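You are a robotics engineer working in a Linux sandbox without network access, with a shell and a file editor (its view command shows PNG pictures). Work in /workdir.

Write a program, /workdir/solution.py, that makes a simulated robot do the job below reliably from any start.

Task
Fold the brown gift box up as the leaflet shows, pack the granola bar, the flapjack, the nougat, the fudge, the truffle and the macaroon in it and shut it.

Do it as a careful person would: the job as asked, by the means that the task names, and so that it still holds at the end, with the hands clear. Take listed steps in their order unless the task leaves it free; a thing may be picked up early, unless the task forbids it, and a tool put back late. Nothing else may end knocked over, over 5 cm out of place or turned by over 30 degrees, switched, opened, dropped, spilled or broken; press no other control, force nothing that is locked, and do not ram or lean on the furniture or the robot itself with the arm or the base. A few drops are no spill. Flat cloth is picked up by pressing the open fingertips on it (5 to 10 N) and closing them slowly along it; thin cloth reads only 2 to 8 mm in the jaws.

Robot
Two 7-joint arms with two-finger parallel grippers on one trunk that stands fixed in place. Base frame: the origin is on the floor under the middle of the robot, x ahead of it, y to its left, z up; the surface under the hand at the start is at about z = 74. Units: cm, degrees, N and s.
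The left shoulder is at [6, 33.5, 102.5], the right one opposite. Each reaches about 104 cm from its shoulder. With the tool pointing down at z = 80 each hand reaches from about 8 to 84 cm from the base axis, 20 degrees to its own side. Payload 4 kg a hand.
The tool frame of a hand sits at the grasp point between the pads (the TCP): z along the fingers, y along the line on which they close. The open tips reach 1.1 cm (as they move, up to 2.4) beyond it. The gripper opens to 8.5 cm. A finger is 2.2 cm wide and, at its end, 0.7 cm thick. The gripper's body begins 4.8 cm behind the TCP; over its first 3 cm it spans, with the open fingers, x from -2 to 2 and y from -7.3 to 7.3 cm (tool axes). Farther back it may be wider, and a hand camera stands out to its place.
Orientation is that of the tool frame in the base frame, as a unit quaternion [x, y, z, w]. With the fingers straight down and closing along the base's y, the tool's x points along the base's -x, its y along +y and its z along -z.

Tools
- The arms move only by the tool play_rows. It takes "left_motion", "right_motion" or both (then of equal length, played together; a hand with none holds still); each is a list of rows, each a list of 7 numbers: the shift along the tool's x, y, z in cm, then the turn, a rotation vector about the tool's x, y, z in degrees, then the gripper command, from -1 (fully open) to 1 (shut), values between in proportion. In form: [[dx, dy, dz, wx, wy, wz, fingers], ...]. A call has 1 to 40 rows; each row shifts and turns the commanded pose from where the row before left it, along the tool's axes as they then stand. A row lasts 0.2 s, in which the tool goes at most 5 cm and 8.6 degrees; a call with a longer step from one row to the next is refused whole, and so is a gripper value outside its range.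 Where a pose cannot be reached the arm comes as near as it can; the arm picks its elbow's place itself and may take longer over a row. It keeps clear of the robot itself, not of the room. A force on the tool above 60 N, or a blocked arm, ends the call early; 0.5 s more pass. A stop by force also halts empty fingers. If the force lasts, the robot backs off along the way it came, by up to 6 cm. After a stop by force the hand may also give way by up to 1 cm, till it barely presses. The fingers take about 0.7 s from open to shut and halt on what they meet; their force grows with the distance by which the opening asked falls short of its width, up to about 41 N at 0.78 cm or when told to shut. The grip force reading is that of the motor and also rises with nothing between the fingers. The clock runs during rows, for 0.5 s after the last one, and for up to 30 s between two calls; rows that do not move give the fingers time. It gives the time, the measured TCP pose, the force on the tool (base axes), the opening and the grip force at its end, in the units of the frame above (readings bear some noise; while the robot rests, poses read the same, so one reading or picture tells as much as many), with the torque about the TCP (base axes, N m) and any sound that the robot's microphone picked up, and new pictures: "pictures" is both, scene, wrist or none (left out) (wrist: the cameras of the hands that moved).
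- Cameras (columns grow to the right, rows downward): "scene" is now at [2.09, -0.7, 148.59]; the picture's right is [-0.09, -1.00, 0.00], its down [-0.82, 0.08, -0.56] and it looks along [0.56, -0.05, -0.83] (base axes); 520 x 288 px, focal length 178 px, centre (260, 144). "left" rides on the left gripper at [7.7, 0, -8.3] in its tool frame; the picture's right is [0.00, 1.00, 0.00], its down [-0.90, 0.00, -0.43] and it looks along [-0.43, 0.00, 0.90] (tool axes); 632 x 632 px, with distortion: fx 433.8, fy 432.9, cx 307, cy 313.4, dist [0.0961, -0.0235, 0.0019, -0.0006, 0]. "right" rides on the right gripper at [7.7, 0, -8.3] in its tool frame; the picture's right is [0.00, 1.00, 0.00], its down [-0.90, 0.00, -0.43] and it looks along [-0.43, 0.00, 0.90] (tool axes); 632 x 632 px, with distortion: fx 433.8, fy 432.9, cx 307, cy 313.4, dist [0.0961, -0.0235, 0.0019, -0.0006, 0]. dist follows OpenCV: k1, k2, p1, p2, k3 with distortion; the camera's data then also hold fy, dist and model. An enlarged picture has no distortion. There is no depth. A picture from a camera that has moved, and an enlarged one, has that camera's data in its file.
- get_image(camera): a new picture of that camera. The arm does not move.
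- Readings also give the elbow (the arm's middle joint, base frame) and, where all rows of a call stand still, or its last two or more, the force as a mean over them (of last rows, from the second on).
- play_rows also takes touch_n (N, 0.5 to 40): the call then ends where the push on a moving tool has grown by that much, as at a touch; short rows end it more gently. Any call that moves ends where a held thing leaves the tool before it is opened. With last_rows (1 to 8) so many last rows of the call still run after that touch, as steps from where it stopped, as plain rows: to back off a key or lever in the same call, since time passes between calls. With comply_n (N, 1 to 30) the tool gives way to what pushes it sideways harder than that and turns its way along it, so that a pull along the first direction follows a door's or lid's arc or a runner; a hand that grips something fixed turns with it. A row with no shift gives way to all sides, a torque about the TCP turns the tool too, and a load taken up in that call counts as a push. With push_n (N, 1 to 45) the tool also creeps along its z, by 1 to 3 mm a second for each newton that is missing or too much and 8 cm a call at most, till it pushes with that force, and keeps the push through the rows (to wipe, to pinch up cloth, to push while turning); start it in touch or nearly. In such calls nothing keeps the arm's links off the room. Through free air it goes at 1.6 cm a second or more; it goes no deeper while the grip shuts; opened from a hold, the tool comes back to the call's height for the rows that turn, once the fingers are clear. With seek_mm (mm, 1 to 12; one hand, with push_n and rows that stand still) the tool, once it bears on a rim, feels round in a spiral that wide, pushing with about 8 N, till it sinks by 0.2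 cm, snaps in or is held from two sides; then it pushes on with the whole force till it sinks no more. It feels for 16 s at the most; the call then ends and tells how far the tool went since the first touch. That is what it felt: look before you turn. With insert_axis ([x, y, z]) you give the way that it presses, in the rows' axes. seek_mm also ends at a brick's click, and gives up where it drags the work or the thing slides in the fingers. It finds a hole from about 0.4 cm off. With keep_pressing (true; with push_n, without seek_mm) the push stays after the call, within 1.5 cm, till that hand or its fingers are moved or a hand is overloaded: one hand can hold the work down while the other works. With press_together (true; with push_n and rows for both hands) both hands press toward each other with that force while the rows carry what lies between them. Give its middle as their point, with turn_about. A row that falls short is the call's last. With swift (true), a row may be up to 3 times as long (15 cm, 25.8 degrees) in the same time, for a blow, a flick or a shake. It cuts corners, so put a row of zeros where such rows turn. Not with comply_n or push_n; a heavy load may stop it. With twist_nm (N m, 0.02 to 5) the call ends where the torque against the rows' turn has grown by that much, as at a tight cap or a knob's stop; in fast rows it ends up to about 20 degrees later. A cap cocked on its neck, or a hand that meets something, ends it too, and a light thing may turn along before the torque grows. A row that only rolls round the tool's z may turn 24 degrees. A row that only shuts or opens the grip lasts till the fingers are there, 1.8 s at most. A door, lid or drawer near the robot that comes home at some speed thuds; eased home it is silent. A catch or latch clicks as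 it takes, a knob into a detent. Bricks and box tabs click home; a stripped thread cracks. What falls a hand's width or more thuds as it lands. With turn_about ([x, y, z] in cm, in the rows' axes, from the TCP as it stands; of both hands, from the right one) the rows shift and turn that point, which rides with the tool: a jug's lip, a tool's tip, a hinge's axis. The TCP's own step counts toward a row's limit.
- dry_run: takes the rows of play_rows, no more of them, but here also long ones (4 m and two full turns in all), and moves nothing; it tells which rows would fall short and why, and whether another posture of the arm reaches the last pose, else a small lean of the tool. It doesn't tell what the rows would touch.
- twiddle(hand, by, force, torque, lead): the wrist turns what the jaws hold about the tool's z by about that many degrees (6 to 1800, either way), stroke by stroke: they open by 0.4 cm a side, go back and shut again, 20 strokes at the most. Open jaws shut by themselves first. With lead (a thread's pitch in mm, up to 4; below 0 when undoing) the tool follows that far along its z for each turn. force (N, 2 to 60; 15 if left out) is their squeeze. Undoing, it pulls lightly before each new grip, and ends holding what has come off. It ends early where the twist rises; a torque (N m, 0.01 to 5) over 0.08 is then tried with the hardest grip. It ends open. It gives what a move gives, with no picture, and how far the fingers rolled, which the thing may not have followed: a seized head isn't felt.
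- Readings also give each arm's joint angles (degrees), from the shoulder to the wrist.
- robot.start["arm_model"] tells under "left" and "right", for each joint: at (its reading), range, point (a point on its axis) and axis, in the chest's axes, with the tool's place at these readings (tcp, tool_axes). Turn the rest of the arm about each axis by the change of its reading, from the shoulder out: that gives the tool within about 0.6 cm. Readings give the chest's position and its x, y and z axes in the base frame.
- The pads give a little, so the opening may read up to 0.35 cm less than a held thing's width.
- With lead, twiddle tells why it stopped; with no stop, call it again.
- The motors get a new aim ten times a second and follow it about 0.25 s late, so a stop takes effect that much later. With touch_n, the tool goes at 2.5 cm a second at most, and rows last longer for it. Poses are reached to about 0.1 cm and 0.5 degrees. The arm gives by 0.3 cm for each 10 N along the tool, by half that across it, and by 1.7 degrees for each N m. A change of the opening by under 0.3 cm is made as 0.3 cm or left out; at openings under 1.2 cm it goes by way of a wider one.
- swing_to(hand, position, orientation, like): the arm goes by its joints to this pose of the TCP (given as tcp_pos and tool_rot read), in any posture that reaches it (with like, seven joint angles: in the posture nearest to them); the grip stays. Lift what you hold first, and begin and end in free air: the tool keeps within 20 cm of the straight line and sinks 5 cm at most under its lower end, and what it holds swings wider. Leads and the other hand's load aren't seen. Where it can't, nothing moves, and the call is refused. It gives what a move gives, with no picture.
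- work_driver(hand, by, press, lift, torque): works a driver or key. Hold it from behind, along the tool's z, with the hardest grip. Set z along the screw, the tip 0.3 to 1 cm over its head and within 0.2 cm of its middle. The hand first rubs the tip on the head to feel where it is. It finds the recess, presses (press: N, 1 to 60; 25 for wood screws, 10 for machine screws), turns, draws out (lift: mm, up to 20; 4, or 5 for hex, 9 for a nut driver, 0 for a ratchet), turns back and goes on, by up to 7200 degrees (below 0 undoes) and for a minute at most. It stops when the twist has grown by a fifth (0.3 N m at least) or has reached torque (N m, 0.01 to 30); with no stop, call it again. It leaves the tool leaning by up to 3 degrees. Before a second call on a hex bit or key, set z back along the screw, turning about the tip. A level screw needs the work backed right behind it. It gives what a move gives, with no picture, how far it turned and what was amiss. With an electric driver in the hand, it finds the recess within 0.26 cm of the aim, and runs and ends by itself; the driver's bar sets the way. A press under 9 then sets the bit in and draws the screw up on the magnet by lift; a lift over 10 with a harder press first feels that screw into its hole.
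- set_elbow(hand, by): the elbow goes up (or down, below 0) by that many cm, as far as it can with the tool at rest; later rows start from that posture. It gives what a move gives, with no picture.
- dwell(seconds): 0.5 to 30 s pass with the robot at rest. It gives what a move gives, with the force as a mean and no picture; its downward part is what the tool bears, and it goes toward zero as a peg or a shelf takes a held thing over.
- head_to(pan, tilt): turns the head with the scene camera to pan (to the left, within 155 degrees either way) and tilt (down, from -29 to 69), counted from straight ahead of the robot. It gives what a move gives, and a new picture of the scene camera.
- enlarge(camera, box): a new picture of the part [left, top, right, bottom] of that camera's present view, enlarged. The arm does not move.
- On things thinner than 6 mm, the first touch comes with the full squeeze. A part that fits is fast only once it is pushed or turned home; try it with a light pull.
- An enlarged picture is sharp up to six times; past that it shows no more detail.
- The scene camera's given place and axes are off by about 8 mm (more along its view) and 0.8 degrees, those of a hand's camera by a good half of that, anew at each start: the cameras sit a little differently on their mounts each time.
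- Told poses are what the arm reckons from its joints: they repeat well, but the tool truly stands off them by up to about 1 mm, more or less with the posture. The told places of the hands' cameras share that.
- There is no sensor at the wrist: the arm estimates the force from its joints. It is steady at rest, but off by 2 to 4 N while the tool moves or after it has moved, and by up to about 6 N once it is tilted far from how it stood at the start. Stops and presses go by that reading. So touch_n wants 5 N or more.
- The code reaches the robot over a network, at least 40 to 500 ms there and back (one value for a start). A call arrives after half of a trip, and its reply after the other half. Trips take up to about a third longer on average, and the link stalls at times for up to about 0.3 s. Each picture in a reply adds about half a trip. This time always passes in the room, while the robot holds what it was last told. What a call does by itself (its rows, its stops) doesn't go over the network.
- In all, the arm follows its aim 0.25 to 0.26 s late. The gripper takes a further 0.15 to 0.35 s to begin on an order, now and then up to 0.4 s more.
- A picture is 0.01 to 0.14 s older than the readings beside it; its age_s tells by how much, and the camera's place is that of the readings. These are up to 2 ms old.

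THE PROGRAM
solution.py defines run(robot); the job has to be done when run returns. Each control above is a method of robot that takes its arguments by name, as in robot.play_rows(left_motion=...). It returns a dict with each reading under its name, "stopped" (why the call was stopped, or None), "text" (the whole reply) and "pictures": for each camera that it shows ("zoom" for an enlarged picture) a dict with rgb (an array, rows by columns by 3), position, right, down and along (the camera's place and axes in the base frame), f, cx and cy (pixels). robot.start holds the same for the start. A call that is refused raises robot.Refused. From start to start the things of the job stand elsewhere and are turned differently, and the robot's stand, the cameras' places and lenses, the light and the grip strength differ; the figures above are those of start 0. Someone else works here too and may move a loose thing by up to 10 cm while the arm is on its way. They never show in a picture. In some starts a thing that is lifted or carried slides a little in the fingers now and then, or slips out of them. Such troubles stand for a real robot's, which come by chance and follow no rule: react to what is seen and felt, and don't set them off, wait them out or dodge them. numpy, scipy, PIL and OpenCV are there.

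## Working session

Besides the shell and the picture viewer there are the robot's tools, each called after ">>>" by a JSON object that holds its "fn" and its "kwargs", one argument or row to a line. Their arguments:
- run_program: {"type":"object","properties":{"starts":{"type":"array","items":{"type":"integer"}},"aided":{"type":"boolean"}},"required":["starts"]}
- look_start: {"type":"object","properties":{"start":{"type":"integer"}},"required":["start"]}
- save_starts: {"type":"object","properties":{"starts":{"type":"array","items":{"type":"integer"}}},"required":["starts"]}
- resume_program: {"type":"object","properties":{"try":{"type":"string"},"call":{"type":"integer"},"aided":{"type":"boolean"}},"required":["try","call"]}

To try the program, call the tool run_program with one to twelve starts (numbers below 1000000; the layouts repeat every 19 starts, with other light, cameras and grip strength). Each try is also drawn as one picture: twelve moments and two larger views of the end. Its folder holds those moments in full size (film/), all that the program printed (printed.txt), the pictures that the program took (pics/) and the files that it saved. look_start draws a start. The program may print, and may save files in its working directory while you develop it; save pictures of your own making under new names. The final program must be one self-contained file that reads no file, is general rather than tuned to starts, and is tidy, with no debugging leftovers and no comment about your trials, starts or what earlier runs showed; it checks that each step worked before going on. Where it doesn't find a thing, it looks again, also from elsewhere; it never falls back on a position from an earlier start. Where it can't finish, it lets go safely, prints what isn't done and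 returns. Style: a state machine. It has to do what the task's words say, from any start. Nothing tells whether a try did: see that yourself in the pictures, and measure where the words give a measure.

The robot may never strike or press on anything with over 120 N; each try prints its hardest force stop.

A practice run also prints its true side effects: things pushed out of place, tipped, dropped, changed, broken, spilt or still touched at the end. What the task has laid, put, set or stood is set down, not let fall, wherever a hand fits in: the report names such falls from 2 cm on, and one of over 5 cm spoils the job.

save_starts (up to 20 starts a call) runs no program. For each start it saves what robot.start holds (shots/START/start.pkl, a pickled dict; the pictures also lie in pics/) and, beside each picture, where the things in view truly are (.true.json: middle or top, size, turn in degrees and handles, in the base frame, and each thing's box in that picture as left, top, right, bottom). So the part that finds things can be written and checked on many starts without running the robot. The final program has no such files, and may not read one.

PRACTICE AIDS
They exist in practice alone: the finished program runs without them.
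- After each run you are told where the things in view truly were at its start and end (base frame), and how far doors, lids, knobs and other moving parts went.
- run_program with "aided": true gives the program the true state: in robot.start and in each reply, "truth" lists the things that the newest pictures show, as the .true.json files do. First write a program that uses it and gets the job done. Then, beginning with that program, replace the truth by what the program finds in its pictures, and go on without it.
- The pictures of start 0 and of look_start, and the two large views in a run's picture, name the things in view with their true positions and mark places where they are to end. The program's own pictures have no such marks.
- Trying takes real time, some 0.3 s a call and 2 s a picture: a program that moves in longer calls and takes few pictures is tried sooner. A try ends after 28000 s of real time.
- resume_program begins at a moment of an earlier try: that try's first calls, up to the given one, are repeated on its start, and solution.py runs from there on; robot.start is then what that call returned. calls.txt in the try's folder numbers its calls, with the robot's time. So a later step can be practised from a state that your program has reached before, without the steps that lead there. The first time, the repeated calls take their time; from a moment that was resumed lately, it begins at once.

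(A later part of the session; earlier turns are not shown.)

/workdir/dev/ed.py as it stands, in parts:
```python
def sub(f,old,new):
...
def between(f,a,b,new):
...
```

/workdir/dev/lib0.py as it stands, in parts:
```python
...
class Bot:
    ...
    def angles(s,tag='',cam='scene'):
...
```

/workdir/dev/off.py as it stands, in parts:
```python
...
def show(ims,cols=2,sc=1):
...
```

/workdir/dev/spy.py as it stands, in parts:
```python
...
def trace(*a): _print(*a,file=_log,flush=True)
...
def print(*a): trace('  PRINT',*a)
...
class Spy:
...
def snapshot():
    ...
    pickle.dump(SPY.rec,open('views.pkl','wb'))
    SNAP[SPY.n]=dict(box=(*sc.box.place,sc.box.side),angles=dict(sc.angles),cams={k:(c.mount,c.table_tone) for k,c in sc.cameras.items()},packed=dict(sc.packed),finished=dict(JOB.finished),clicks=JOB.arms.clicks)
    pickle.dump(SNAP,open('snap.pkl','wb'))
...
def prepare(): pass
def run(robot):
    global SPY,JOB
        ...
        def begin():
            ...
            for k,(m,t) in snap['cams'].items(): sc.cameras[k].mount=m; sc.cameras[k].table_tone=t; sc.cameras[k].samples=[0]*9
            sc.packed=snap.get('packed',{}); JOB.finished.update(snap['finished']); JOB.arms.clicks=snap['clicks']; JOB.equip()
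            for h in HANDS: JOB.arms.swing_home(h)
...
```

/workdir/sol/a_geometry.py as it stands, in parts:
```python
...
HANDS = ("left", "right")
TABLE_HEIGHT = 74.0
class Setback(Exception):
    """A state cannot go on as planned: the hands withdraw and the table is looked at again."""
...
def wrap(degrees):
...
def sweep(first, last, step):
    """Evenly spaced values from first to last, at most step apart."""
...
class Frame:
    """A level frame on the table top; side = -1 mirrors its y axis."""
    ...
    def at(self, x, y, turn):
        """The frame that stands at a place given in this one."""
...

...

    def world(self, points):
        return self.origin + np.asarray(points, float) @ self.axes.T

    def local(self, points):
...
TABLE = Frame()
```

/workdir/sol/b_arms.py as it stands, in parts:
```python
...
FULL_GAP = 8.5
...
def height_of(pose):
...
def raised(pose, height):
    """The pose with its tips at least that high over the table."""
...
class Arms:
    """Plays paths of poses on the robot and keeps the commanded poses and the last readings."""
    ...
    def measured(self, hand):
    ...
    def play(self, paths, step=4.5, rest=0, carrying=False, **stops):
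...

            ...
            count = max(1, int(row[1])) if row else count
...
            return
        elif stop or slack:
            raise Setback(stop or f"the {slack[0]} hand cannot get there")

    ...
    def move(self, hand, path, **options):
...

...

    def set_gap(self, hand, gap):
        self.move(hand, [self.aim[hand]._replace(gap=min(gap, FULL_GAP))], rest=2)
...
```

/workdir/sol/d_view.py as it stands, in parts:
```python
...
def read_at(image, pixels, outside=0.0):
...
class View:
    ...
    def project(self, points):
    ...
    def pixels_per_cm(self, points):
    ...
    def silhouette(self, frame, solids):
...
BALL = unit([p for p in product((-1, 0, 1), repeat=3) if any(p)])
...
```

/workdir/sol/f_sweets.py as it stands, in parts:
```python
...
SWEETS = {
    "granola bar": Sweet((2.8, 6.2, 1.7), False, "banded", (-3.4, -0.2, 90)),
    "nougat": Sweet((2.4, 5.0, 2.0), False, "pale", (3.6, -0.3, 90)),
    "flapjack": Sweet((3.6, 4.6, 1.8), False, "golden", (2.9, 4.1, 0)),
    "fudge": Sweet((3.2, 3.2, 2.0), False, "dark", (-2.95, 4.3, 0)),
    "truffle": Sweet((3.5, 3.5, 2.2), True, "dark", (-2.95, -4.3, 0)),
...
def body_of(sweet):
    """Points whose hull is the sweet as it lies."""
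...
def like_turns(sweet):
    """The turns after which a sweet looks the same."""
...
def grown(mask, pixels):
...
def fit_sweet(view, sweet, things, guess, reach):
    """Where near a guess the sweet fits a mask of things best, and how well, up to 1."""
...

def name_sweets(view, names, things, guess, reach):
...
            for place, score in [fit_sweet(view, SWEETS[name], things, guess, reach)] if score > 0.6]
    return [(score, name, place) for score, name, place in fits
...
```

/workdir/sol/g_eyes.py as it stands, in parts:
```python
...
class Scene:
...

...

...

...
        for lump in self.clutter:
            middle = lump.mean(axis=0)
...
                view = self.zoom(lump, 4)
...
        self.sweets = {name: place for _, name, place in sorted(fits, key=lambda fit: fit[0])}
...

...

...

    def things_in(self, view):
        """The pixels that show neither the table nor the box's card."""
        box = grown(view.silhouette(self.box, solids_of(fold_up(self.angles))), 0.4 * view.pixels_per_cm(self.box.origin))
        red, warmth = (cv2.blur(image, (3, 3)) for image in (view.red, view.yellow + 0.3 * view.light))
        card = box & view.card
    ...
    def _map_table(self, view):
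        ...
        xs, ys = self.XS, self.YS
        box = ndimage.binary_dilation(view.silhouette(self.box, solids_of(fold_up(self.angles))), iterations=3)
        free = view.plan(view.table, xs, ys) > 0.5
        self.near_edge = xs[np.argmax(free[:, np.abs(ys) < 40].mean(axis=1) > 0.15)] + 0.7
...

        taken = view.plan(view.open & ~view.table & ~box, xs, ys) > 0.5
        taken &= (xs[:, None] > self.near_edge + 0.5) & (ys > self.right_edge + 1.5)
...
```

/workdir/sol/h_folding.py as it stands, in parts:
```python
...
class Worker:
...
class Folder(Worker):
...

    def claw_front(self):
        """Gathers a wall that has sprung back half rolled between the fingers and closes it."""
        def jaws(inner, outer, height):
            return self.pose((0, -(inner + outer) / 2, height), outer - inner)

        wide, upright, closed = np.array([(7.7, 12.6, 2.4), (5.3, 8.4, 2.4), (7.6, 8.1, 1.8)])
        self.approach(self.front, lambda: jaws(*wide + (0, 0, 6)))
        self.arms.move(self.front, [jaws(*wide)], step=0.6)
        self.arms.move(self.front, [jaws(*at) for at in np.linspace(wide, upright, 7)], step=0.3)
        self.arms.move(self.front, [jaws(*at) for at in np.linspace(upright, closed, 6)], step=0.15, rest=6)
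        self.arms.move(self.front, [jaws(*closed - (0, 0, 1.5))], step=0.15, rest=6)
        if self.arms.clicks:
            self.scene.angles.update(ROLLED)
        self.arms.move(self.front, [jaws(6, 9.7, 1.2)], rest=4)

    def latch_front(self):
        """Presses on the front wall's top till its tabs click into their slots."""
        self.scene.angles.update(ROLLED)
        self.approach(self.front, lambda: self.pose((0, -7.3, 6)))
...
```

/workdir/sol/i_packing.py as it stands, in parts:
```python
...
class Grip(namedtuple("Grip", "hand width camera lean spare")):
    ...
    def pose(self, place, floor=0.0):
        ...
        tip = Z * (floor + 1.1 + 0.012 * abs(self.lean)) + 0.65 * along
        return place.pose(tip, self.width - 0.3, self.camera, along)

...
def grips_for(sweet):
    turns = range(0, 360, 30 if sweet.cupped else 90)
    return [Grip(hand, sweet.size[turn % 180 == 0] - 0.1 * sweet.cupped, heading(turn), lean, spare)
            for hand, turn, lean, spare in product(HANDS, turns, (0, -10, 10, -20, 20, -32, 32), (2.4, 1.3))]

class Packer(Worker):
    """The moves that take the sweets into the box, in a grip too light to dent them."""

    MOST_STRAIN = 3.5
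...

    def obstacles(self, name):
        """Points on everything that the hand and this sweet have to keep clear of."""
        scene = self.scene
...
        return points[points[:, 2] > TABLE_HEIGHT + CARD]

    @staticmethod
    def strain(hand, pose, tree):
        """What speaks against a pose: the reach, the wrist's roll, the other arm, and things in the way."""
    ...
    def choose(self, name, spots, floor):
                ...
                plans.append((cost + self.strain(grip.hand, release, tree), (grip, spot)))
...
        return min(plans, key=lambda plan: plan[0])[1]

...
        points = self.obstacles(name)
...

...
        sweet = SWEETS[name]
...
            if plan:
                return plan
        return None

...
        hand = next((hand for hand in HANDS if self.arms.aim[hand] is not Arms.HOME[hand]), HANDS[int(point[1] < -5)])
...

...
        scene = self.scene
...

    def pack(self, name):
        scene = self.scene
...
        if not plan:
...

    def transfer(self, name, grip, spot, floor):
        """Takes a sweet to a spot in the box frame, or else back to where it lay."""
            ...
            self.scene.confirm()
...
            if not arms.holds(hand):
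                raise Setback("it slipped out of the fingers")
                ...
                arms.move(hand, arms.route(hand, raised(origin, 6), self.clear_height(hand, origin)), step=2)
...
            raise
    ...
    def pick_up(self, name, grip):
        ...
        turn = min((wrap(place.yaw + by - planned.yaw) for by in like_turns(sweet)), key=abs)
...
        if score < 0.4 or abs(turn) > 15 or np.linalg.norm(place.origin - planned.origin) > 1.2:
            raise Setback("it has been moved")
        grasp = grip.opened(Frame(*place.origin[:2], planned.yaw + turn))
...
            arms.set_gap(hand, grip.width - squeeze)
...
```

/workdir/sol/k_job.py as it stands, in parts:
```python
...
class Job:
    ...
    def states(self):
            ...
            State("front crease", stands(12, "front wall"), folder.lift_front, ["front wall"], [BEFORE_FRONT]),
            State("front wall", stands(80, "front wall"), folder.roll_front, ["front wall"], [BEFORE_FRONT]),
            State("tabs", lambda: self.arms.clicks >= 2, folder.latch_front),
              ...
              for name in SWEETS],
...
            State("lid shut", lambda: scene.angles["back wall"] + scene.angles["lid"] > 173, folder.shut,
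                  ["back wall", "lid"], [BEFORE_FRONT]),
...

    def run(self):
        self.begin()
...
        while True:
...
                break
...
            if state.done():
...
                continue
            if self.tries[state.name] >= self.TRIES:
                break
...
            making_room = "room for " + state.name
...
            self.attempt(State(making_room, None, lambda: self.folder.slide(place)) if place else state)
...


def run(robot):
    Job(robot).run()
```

View /workdir/tmp/a.png

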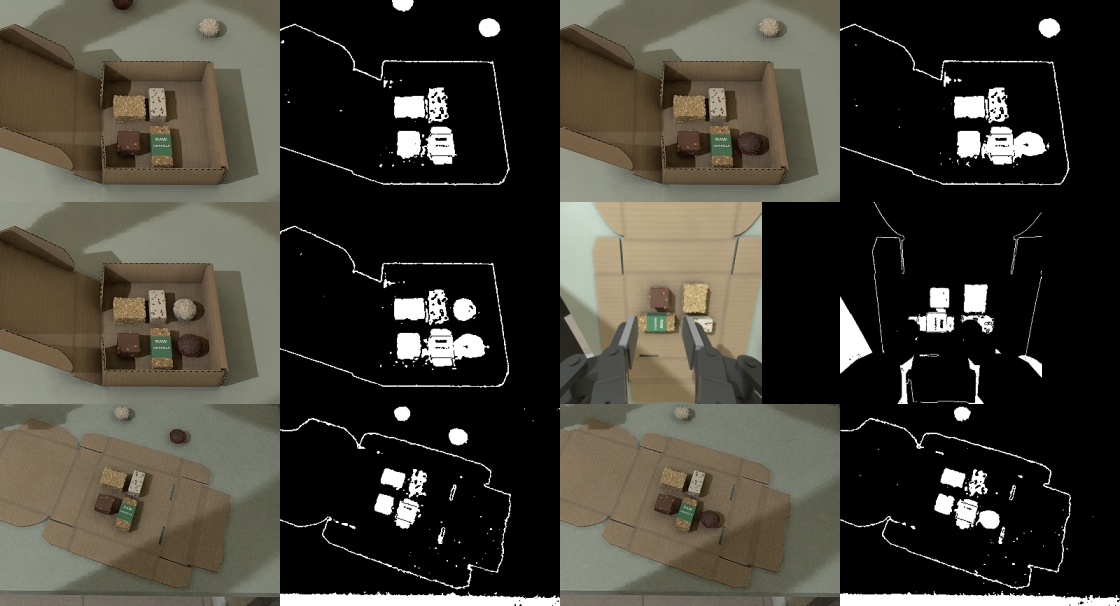

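```bash
cd /workdir && python3 - <<'E'
exec(open('dev/ed.py').read())
sub('sol/b_arms.py','''        elif stop or slack:''','''        elif "as much as was asked" in stop:
            return
        elif stop or slack:''')
sub('sol/b_arms.py','''    def set_gap''','''    def feel_down(self, hand, goal, **options):
        """Lowers the hand onto a pose, or till it touches something. Gives how far it stayed above."""
        self.move(hand, [raised(goal, height_of(self.aim[hand])), goal], step=0.45, touch_n=8, **options)
        return self.measured(hand).pos[2] - goal.pos[2]

    def set_gap''')
sub('sol/a_geometry.py','''    def world(self''','''    def spot_of(self, other):
        return np.array([*self.local(other.origin)[:2], other.yaw - self.yaw])

    def world(self''')
sub('sol/f_sweets.py','''if score > 0.5]''','''if score > 0.6]''')
sub('sol/f_sweets.py','''    """The sweets that show near a guess, each as (score, name, place); a thing is what fits it best."""
    fits = [(score, name, place) for name, sweet in SWEETS.items()
            for place, score in [fit_sweet(view, sweet, things, guess, reach)]''','''    """Those of the sweets that show near a guess, each as (score, name, place); a thing is what fits it best."""
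    fits = [(score, name, place) for name in names
            for place, score in [fit_sweet(view, SWEETS[name], things, guess, reach)]''')
sub('sol/f_sweets.py','def name_sweets(view, things','def name_sweets(view, names, things')
sub('sol/g_eyes.py','[:6]','[:8]')
between('sol/g_eyes.py','    def find_sweets','    def things_in','''    def unpacked(self):
        return [name for name in SWEETS if name not in self.packed]

    def bodies(self, but):
        """Points on all other sweets whose places are known."""
        places = {**self.sweets, **{name: self.box.at(*spot) for name, spot in self.packed.items()}}
        return [place.world(body_of(SWEETS[name])) for name, place in places.items() if name != but]

    def find_sweets(self, names):
        """Takes a close look at each small thing on the table. Gives the middles of those it cannot name."""
        fits, unnamed, view = [], [], None
        for lump in self.clutter:
            middle = lump.mean(axis=0)
            if view is None or read_at(np.ones(view.shape), view.project(middle + 5 * BALL)).min() < 0.5:
                view = self.zoom(lump, 4)
            found = name_sweets(view, names, self.things_in(view), Frame(*middle[:2]), np.ptp(lump, axis=0).max() / 2)
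            fits += found
            unnamed += [] if found else [middle]
        self.sweets = {name: place for _, name, place in sorted(fits, key=lambda fit: fit[0])}
        return unnamed

    def find_stray(self, view, name, near):
        """Looks for a sweet among the small things in a hand's view that are not accounted for."""
        scale = view.pixels_per_cm(near)
        known = view.silhouette(TABLE, [TABLE.local(body) for body in self.bodies(name)])
        things = self.things_in(view) & ~grown(known, 0.4 * scale)
        labels, _ = ndimage.label(~grown(~things, 0.3 * scale))
        large = (np.bincount(labels.ravel())[labels] > 60 * scale ** 2) & (labels > 0)
        place, score = fit_sweet(view, SWEETS[name], things & ~grown(large, scale), Frame(*near[:2]), 13)
        if score > 0.4:
            self.sweets[name] = place

    def check_packed(self, view):
        """Brings the places of the packed sweets up to date. Gives the names of those that do not show."""
        things, missing = self.things_in(view), []
        for name, spot in self.packed.items():
            place, score = fit_sweet(view, SWEETS[name], things, self.box.at(*spot), 1.5)
            trace(f"   check {name} {score:.2f}", self.box.spot_of(place) - spot) if score < 0.6 else 0
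            if score > 0.5:
                self.packed[name] = self.box.spot_of(place)
            elif score < 0.1:
                missing.append(name)
        return missing

''')
between('sol/i_packing.py','class Packer','    @staticmethod\n    def strain','''class Packer(Worker):
    """The moves that take the sweets into the box, in a grip too light to dent them."""

    MOST_STRAIN = 3.5
    # Spots in the box frame that the head camera sees badly or not at all.
    BLIND_SPOTS = ((0, 0), (17, 18), (17, -4), (4, 36), (4, -22))

    def obstacles(self, name):
        """Points on everything that the hand and this sweet have to keep clear of."""
        scene = self.scene
        wall = TABLE.world([(x, scene.right_edge, z) for x in range(30, 90, 3) for z in range(1, 40, 3)])
        points = np.vstack([scene.box.world(scene.box_points()), scene.leaflet + Z, wall, *scene.bodies(name)])
        return points[points[:, 2] > TABLE_HEIGHT + CARD]

''')
between('sol/i_packing.py','    def pack(self','    def transfer','''    def free_spots(self, name, spots, margin):
        """Those of the spots in the box frame at which the sweet would touch nothing."""
        points = self.obstacles(name)
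        tree, body = cKDTree(points[points[:, 2] < TABLE_HEIGHT + WALL, :2]), body_of(SWEETS[name])
        return [spot for spot in spots if tree.query(self.scene.box.at(*spot).world(body)[:, :2])[0].min() > margin]

    def plan_packing(self, name):
        """A grip, and the free spot nearest to the sweet's slot at which it can be set down; or None."""
        sweet = SWEETS[name]
        shifts = sorted(product(sweep(-10, 10, 0.5), sweep(-10, 10, 0.5), [0]), key=np.linalg.norm)
        spots = self.free_spots(name, [spot for spot in np.add(sweet.slot, shifts) if np.abs(spot[:2]).max() < 5.5], 0.45)
        for spot in spots[:3] + spots[3::6]:
            plan = self.choose(name, [spot + (0, 0, turn) for turn in like_turns(sweet)], CARD)
            if plan:
                return plan
        return None

    def look_down(self, point):
        """The view of the nearer hand from above a point of the table."""
        hand = next((hand for hand in HANDS if self.arms.aim[hand] is not Arms.HOME[hand]), HANDS[point[1] < -5])
        pose = TABLE.pose((min(point[0] - 4.5, 66), point[1], 16), FULL_GAP)
        self.go(hand, raised(pose, self.clear_height(hand, pose)))
        return self.scene.hand_view(hand)

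    def search(self, name):
        """Looks for a sweet with the head, then with the hands' cameras."""
        scene = self.scene
        points = scene.find_sweets(scene.unpacked()) + [scene.box.world((x, y, 0)) for x, y in self.BLIND_SPOTS]
        while name not in scene.sweets:
            if not points:
                raise Setback("it is nowhere to be seen")
            point = np.clip(points.pop(0), (30, scene.right_edge + 16, 0), (90, 60, TABLE_HEIGHT))
            scene.find_stray(self.look_down(point), name, point)
            self.withdraw()

    def pack(self, name):
        scene = self.scene
        self.search(name)
        plan = self.plan_packing(name)
        if not plan:
            return self.make_way(name)
        self.transfer(name, *plan, CARD)
        scene.packed[name] = plan[1]
        scene.check_packed(self.look_down(scene.box.origin))

    def make_way(self, name):
        """Moves a sweet that cannot be packed as it lies, or else a neighbour of it, to a handy place."""
        places = self.scene.sweets
        handy = sorted(product(range(3, 28, 4), range(-26, 12, 4), [90]), key=lambda spot: np.hypot(*spot[:2]))
        for other in sorted(places, key=lambda other: np.linalg.norm(places[other].origin - places[name].origin)):
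            spots = self.free_spots(other, [spot for spot in handy if np.abs(spot[:2]).max() > 12], 4)[:4]
            plan = self.choose(other, [np.add(spot, (0, 0, turn)) for spot in spots for turn in range(0, 360, 90)], 0)
            if plan:
                return self.transfer(other, *plan, 0)
        raise Setback("there is no room for the fingers")

    def count_contents(self):
        """Takes those sweets off the list that do not show in the box but do on the table."""
        scene = self.scene
        missing = scene.check_packed(self.look_down(scene.box.origin))
        self.withdraw()
        scene.find_sweets(missing)
        for name in scene.sweets:
            del scene.packed[name]
        if scene.sweets:
            raise Setback("a sweet is no longer in the box")

''')
sub('sol/i_packing.py','''            arms.move(hand, [raised(goal(), height_of(arms.aim[hand])), goal()], step=0.5, carrying=True, touch_n=8)
''','''            if arms.feel_down(hand, goal(), carrying=True) > 1.4:
                raise Setback("something is in the way")
''')
sub('sol/i_packing.py','''arms.move(hand, [origin], step=0.5, touch_n=8)''','''arms.feel_down(hand, origin)''')
sub('sol/i_packing.py','''        arms.move(hand, [raised(grasp, 3), grasp], step=0.4, touch_n=8)
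        for squeeze in (0.35, 0.67):''','''        if arms.feel_down(hand, grasp) > 0.6:
            raise Setback("a finger came down on something")
        for squeeze in (0.3, 0.62):''')
sub('sol/i_packing.py','self.width - 0.35','self.width - 0.3')
sub('sol/i_packing.py','sweet.size[turn % 180 == 0],','sweet.size[turn % 180 == 0] - 0.1 * sweet.cupped,')
sub('sol/i_packing.py','''if score < 0.5 or''','''if score < 0.4 or''')
sub('sol/i_packing.py','''HANDS[point[1] < -5])''','''HANDS[int(point[1] < -5)])''')
sub('sol/i_packing.py','''        trace(f"   plan", min(plans, key=lambda plan: plan[0]))
''','''        best = min(plans, key=lambda plan: plan[0]); best[0] > 1.8 and trace(f"   plan {best[0]:.1f}", best[1] and (*best[1][0], best[1][1]))
''')
sub('sol/i_packing.py','''        trace(f"   hover {score:.2f}", wrap(place.place - planned.place))
''','''        score < 0.8 and trace(f"   hover {score:.2f}", wrap(place.place - planned.place))
''')
sub('sol/k_job.py','''            State("lid shut"''','''            State("contents", lambda: self.finished["contents"], self.packer.count_contents),
            State("lid shut"''')
between('sol/k_job.py','    def run(self):','def run(robot)','''    def run(self):
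        self.begin()
        states, passed = self.states(), set()
        while True:
            pending = [state for state in states if state.name not in passed or state.name in self.scene.unpacked()]
            if not pending:
                break
            state = pending[0]
            if state.done():
                passed.add(state.name)
                continue
            if self.tries[state.name] >= self.TRIES:
                break
            later = {room for other in pending for room in other.room}
            making_room = "room for " + state.name
            place = not self.scene.packed and self.tries[making_room] < self.TRIES and self.better_place(state.room, later)
            self.attempt(State(making_room, None, lambda: self.folder.slide(place)) if place else state)
        print("Not done: " + ", ".join(state.name for state in pending) if pending else "The box is folded, packed and shut.")


''')
sub('dev/spy.py','''finished=dict(JOB.finished),''','''packed=dict(sc.packed),finished=dict(JOB.finished),''')
sub('dev/spy.py','''JOB.finished.update(snap['finished']);''','''sc.packed=snap.get('packed',{}); JOB.finished.update(snap['finished']);''')
E
dev/mk
grep -n "roll_front" runs/042_start17/moves.txt | head -3 | cut -c1-60; dev/mv 042_start17 141 147 r;  dev/mv 042_start0 142 149 r
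```

```text
103:135 303 roll_front/hold/approach/go l [-0.   5.   7.8] l
105:137 305 roll_front/hold/approach l [0.  5.  1.6] lag [ 0
106:138 306 roll_front/hold l [-0.   5.   1.6] lag [0.   0.0
 confirm 141 [52.1 -1.3 -2.7] err [-0.12 0.07 -0.36] ns=86/82 
142 312 roll_front/approach r [-0.1 -21.4 1.5] d[-0.06 0.06 -0.04] F[-0 3 -0] 0.0 21 E -15 fs=81 fw=22 ns=82 
143 315 roll_front r [-0.1 -9.5 8.6] d[-0.06 0.1 0.01] F[0 1 0] 0.0 21 E -10 ffe=88 fw=85 iw=7 nfe=90 wt=8 
144 320 roll_front r [0.1 -3 5.3] d[0.05 -0.18 0.93] F[-2 -6 16] 0.0 16 E -6 ffe=116 fw=93 iw=40 nfe=118 wt=48 
145 328 roll_front r [0.1 -4.2 3.7] d[0.11 2.35 1.7] F[0 2 2] 0.0 21 E -4 ffe=89 fw=84 iw=78 nfe=93 wt=44 STOP 
146 331 withdraw/go_home E -24 ffe=87 fw=53 iw=45 nfe=90 wt=28 
147 332 withdraw/go_home/swing_home E -23 ffe=87 fw=53 iw=45 nfe=90 wt=28 
142 264 roll_front/approach r [-0 -21.5 1.4] d[-0.01 -0.05 -0.08] F[-1 0 1] 0.0 33 E -20 fs=81 fw=21 ns=85 
143 267 roll_front r [0 -9.5 8.5] d[0.03 0.02 -0.03] F[-1 -4 1] 0.0 33 E -14 ffe=89 fw=84 iw=7 nfe=90 wt=8 
144 272 roll_front r [0.2 -3 5] d[0.18 -0.22 0.62] F[-2 -7 16] 0.0 33 E -10 ffe=109 fw=92 iw=47 nfe=112 wt=46 
145 279 roll_front r [0 -6.1 1.9] d[0.03 0.44 -0.09] F[1 8 -1] 0.0 33 E -7 ffe=89 fw=89 iw=108 nfe=90 wt=59 
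146 282 roll_front r [0 -6.7 1.8] d[-0.01 1.01 -0.2] F[1 18 -4] 0.0 32 E -8 ffe=90 fw=90 iw=120 nfe=90 wt=60 
147 287 roll_front r [0.1 -6.6 1.1] d[0.08 1.01 1.27] F[-5 16 30] 0.0 32 E -9 ffe=90 fw=90 iw=97 nfe=90 wt=84 
148 292 roll_front r [0.1 -4.2 7.9] d[0.07 -0.01 -0.12] F[1 -0 0] 0.0 33 E -10 ffe=90 fw=89 iw=96 nfe=90 wt=84 
149 296 withdraw/go_home E -23 ffe=90 fs=89 fw=89 iw=96 nfe=90 ns=89 wt=84 
```

```bash
cd /workdir && python3 - <<'E'
exec(open('dev/ed.py').read())
between('sol/h_folding.py','    def claw_front','    def latch_front','''    def claw_front(self):
        """Closes a wall that has sprung back half rolled: one finger stands it up, the other curls it in."""
        def jaws(outer, inner):
            outer, inner = (np.array([0, -y, z]) for y, z in (outer, inner))
            return self.pose((outer + inner) / 2, np.linalg.norm(inner - outer), X, np.cross(inner - outer, X))

        arms, front = self.arms, self.front
        self.approach(front, lambda: jaws((13.5, 3.8), (7.2, 9.2)))
        arms.move(front, [jaws((8.5, 3.8), (2.6, 8.6))], step=0.5)
        curl = ((3.8, 3.9, 7.4), (3.6, 3.8, 6.2), (3.3, 3.8, 5), (3, 4.1, 4), (2.7, 4.7, 3.1), (2.4, 5.5, 2.4))
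        arms.move(front, [jaws((8.5, height), inner) for height, *inner in curl], step=0.25, rest=4)
        arms.move(front, [jaws((8.4, 2.2), (y, 2.2)) for y in sweep(5.5, 7.1, 0.35)] + [jaws((7.9, 2.2), (7.7, 2.2))], rest=8)
        arms.move(front, [jaws((7.9, 0.6), (7.7, 0.6))], step=0.15, rest=6)
        if arms.clicks:
            self.scene.angles.update(ROLLED)
        arms.move(front, [jaws((9.7, 1.5), (6, 1.5))], rest=4)

''')
sub('sol/k_job.py','''folder.roll_front, ["front wall"], [BEFORE_FRONT]),''','''folder.roll_front, ["front wall", "inner wall", "front wall"],
                  [BEFORE_FRONT]),''')
sub('sol/g_eyes.py','''    def things_in(self, view):
        """The pixels that show neither the table nor the box's card."""
        box = grown(view.silhouette(self.box, solids_of(fold_up(self.angles))), 0.4 * view.pixels_per_cm(self.box.origin))
''','''    def box_in(self, view, margin):
        outline = view.silhouette(self.box, solids_of(fold_up(self.angles)))
        return grown(outline, margin * view.pixels_per_cm(self.box.origin))

    def things_in(self, view, margin=0.4):
        """The pixels that show neither the table nor, up to a margin round the box, its card."""
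        box = self.box_in(view, margin)
''')
sub('sol/g_eyes.py','''        box = ndimage.binary_dilation(view.silhouette(self.box, solids_of(fold_up(self.angles))), iterations=3)
''','')
sub('sol/g_eyes.py','''view.plan(view.open & ~view.table & ~box, xs, ys)''','''view.plan(self.things_in(view, 2.5) & ~self.box_in(view, 0.6), xs, ys)''')
E
dev/mk 042_start17 150 "front wall" dev/x1.py
```

```text
(no output)
```

>>> {"fn": "resume_program", "kwargs": {
  "try": "042_start17",
  "call": 150,
  "aided": true
}}

```text
start 17: the program ran to its end; ended at 413 s after 44 calls; force stops 1, the hardest at 73 N; side effects: none; picture: runs/047_start17/film.png
truly, at the start (base frame, cm): brown gift box middle [60.1, 1.0, 74.1], turned -17.0 degrees; granola bar middle [80.0, -17.1, 74.8], turned -2.0 degrees; brown gift box inside top [60.1, 1.1, 74.3], turned -17.0 degrees; flapjack middle [79.6, -1.5, 74.9], turned 173.0 degrees; nougat middle [71.1, -25.1, 75.0], turned -90.0 degrees; fudge middle [78.9, -10.0, 75.0], turned -110.0 degrees; truffle middle [60.3, -26.7, 75.1], turned 48.0 degrees; macaroon middle [69.4, -31.8, 75.1], turned 90.0 degrees; brown gift box left back ear middle [52.5, 14.2, 74.1], turned to 0.0 degrees (shut 90.0, open 0.0); brown gift box left lid wing middle [56.4, 23.9, 74.1], turned to 0.0 degrees (shut 90.0, open 0.0); brown gift box left side middle [49.4, 4.1, 74.1], turned to 0.0 degrees (shut 90.0, open 0.0); brown gift box back wall middle [63.1, 11.1, 74.1], turned to -0.0 degrees (shut 90.0, open 0.0); brown gift box lid middle [65.9, 20.8, 74.1], turned to 0.0 degrees (shut 90.0, open 0.0); brown gift box left front ear middle [46.4, -6.2, 74.1], turned to -0.0 degrees (shut 90.0, open 0.0); brown gift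 box lid flap middle [68.7, 30.0, 74.1], turned to 0.0 degrees (shut 90.0, open 0.0); brown gift box right back ear middle [73.6, 7.9, 74.1], turned to 0.0 degrees (shut 90.0, open 0.0)
truly, at the end (base frame, cm): brown gift box middle [52.5, -2.6, 74.2], turned -4.0 degrees; granola bar middle [80.0, -17.1, 74.8], turned -2.0 degrees; brown gift box inside top [52.5, -2.4, 74.3], turned -4.0 degrees; flapjack middle [79.6, -1.5, 74.9], turned 173.0 degrees; nougat middle [71.1, -25.1, 75.0], turned -90.0 degrees; fudge middle [78.9, -10.0, 75.0], turned -110.0 degrees; truffle middle [60.3, -26.7, 75.1], turned 48.0 degrees; macaroon middle [69.4, -31.8, 75.1], turned 90.0 degrees; brown gift box wall top middle [51.8, -13.7, 78.3], turned to 33.1 degrees (shut 90.0, open 0.0); brown gift box inner wall middle [51.9, -11.5, 79.6], turned to 71.2 degrees (shut 90.0, open 0.0); brown gift box lid flap middle [54.4, 27.6, 74.2], turned to 0.0 degrees (shut 90.0, open 0.0); brown gift box front wall middle [51.9, -12.2, 76.1], turned to 52.7 degrees (shut 90.0, open 0.0); brown gift box left front ear middle [46.2, -10.1, 76.7], turned to 89.0 degrees (shut 90.0, open 0.0); brown gift box left lid wing middle [43.8, 18.9, 74.2], turned to 0.0 degrees (shut 90.0, open 0.0); brown gift box right front ear middle [57.9, -10.9, 76.7], turned to 86.8 degrees (shut 90.0, open 0.0); brown gift box lid middle [53.8, 18.0, 74.1], turned to 0.0 degrees (shut 90.0, open 0.0)
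truly, parts that move: brown gift box left back ear turns from 90 (shut) to 0 (open) degrees: 0 at the start, -36 to 151.1 on the way, 88 at the end; brown gift box left lid wing turns from 90 (shut) to 0 (open) degrees: 0 at the start, 0 to 0 on the way, 0 at the end; brown gift box left side turns from 90 (shut) to 0 (open) degrees: 0 at the start, 0 to 148.6 on the way, 87.8 at the end; brown gift box back wall turns from 90 (shut) to 0 (open) degrees: -0 at the start, -0 to -0 on the way, 0 at the end; brown gift box lid turns from 90 (shut) to 0 (open) degrees: 0 at the start, 0 to 0 on the way, 0 at the end; brown gift box left front ear turns from 90 (shut) to 0 (open) degrees: -0 at the start, -36 to 154.8 on the way, 89 at the end; brown gift box lid flap turns from 90 (shut) to 0 (open) degrees: 0 at the start, 0 to 0 on the way, 0 at the end; brown gift box right back ear turns from 90 (shut) to 0 (open) degrees: 0 at the start, -25.4 to 148.3 on the way, 86.2 at the end
```

```bash
cd /workdir; dev/pr . | cut -c1-140; dev/mv . 10 22 r
```

```text
== 047_start17
 see 5 [52.2 -1.4 -2.9] fw=49/53 wt=38/28 iw=62/45 fs=87 ffe=86/87 fbe=87 ns=86 nfe=88/90 nbe=88
337 front wall -> 24 [52.2 -2.4 -3.4] fw=50/53 wt=38/33 iw=63/69
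371 front wall -> 44 [52.4 -2.5 -3.9] fw=50/53 wt=38/33 iw=64/71
 PRINT Not done: front wall, tabs, back crease, back wall, lid laid back, far wing, near wing, flap, lid up, granola bar, nougat, flapjack, 
END 44 410 ffe=87 fw=53 iw=71 nfe=89 wt=33
10 346 roll_front/hold E -23 ffe=87 fs=86 nfe=90 ns=88 j7 [54, 16] 
11 348 roll_front/claw_front/approach/go r [0.1 -10.3 9.4] d[0.06 0.02 0] F[-1 1 -1] 8.28 0 E -23 ffe=87 fw=52 iw=45 nfe=90 wt=28 j7 [54, 53] 
 confirm 12 [52.3 -1.4 -3.1] err [-0.14 0.11 -0.25] fw=50/52 wt=38/28 iw=62/45 
13 350 roll_front/claw_front/approach r [0.1 -10.4 6.4] d[0.06 -0.01 -0.06] F[-0 2 0] 8.28 0 E -23 ffe=87 fw=52 iw=45 nfe=90 wt=28 j7 [55, 57] 
14 353 roll_front/claw_front r [0.1 -5.6 6.2] d[0.05 -0.09 -0.02] F[1 -2 -3] 7.63 2 E -21 ffe=89 fw=85 iw=45 nfe=90 wt=28 j7 [54, 51] 
15 358 roll_front/claw_front r [0.1 -7 2.5] d[0.06 0.04 0.1] F[0 1 2] 3.08 2 E -6 ffe=91 fw=89 iw=89 nfe=90 wt=52 j7 [55, 4] 
16 362 roll_front/claw_front r [0.1 -8 2.3] d[0.06 -0.16 0.11] F[-2 -1 4] 0.92 13 E -6 ffe=90 fw=90 iw=120 nfe=90 wt=59 j7 [55, 6] 
17 366 roll_front/claw_front r [0.3 -8 1.4] d[0.26 -0.17 0.81] F[-2 -4 17] 0.92 13 E -6 ffe=90 fw=90 iw=119 nfe=90 wt=61 j7 [55, 6] 
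18 368 roll_front/claw_front r [0 -7.8 1.4] d[0.01 0.1 -0.09] F[-2 3 -1] 3.79 1 E -6 ffe=89 fw=88 iw=105 nfe=90 wt=50 j7 [55, 6] 
19 371 withdraw/go_home E -21 ffe=87 fw=53 iw=69 nfe=89 wt=33 j7 [15, 20] 
```

```bash
cd /workdir && wc -l sol/*.py && ls
```

```text
   95 sol/a_geometry.py
  197 sol/b_arms.py
   78 sol/c_blank.py
  108 sol/d_view.py
  150 sol/e_boxfit.py
   67 sol/f_sweets.py
  171 sol/g_eyes.py
  311 sol/h_folding.py
  188 sol/i_packing.py
  157 sol/k_job.py
 1522 total
__pycache__
dev
pics
runs
shots
sol
solution.py
start0
tmp
```

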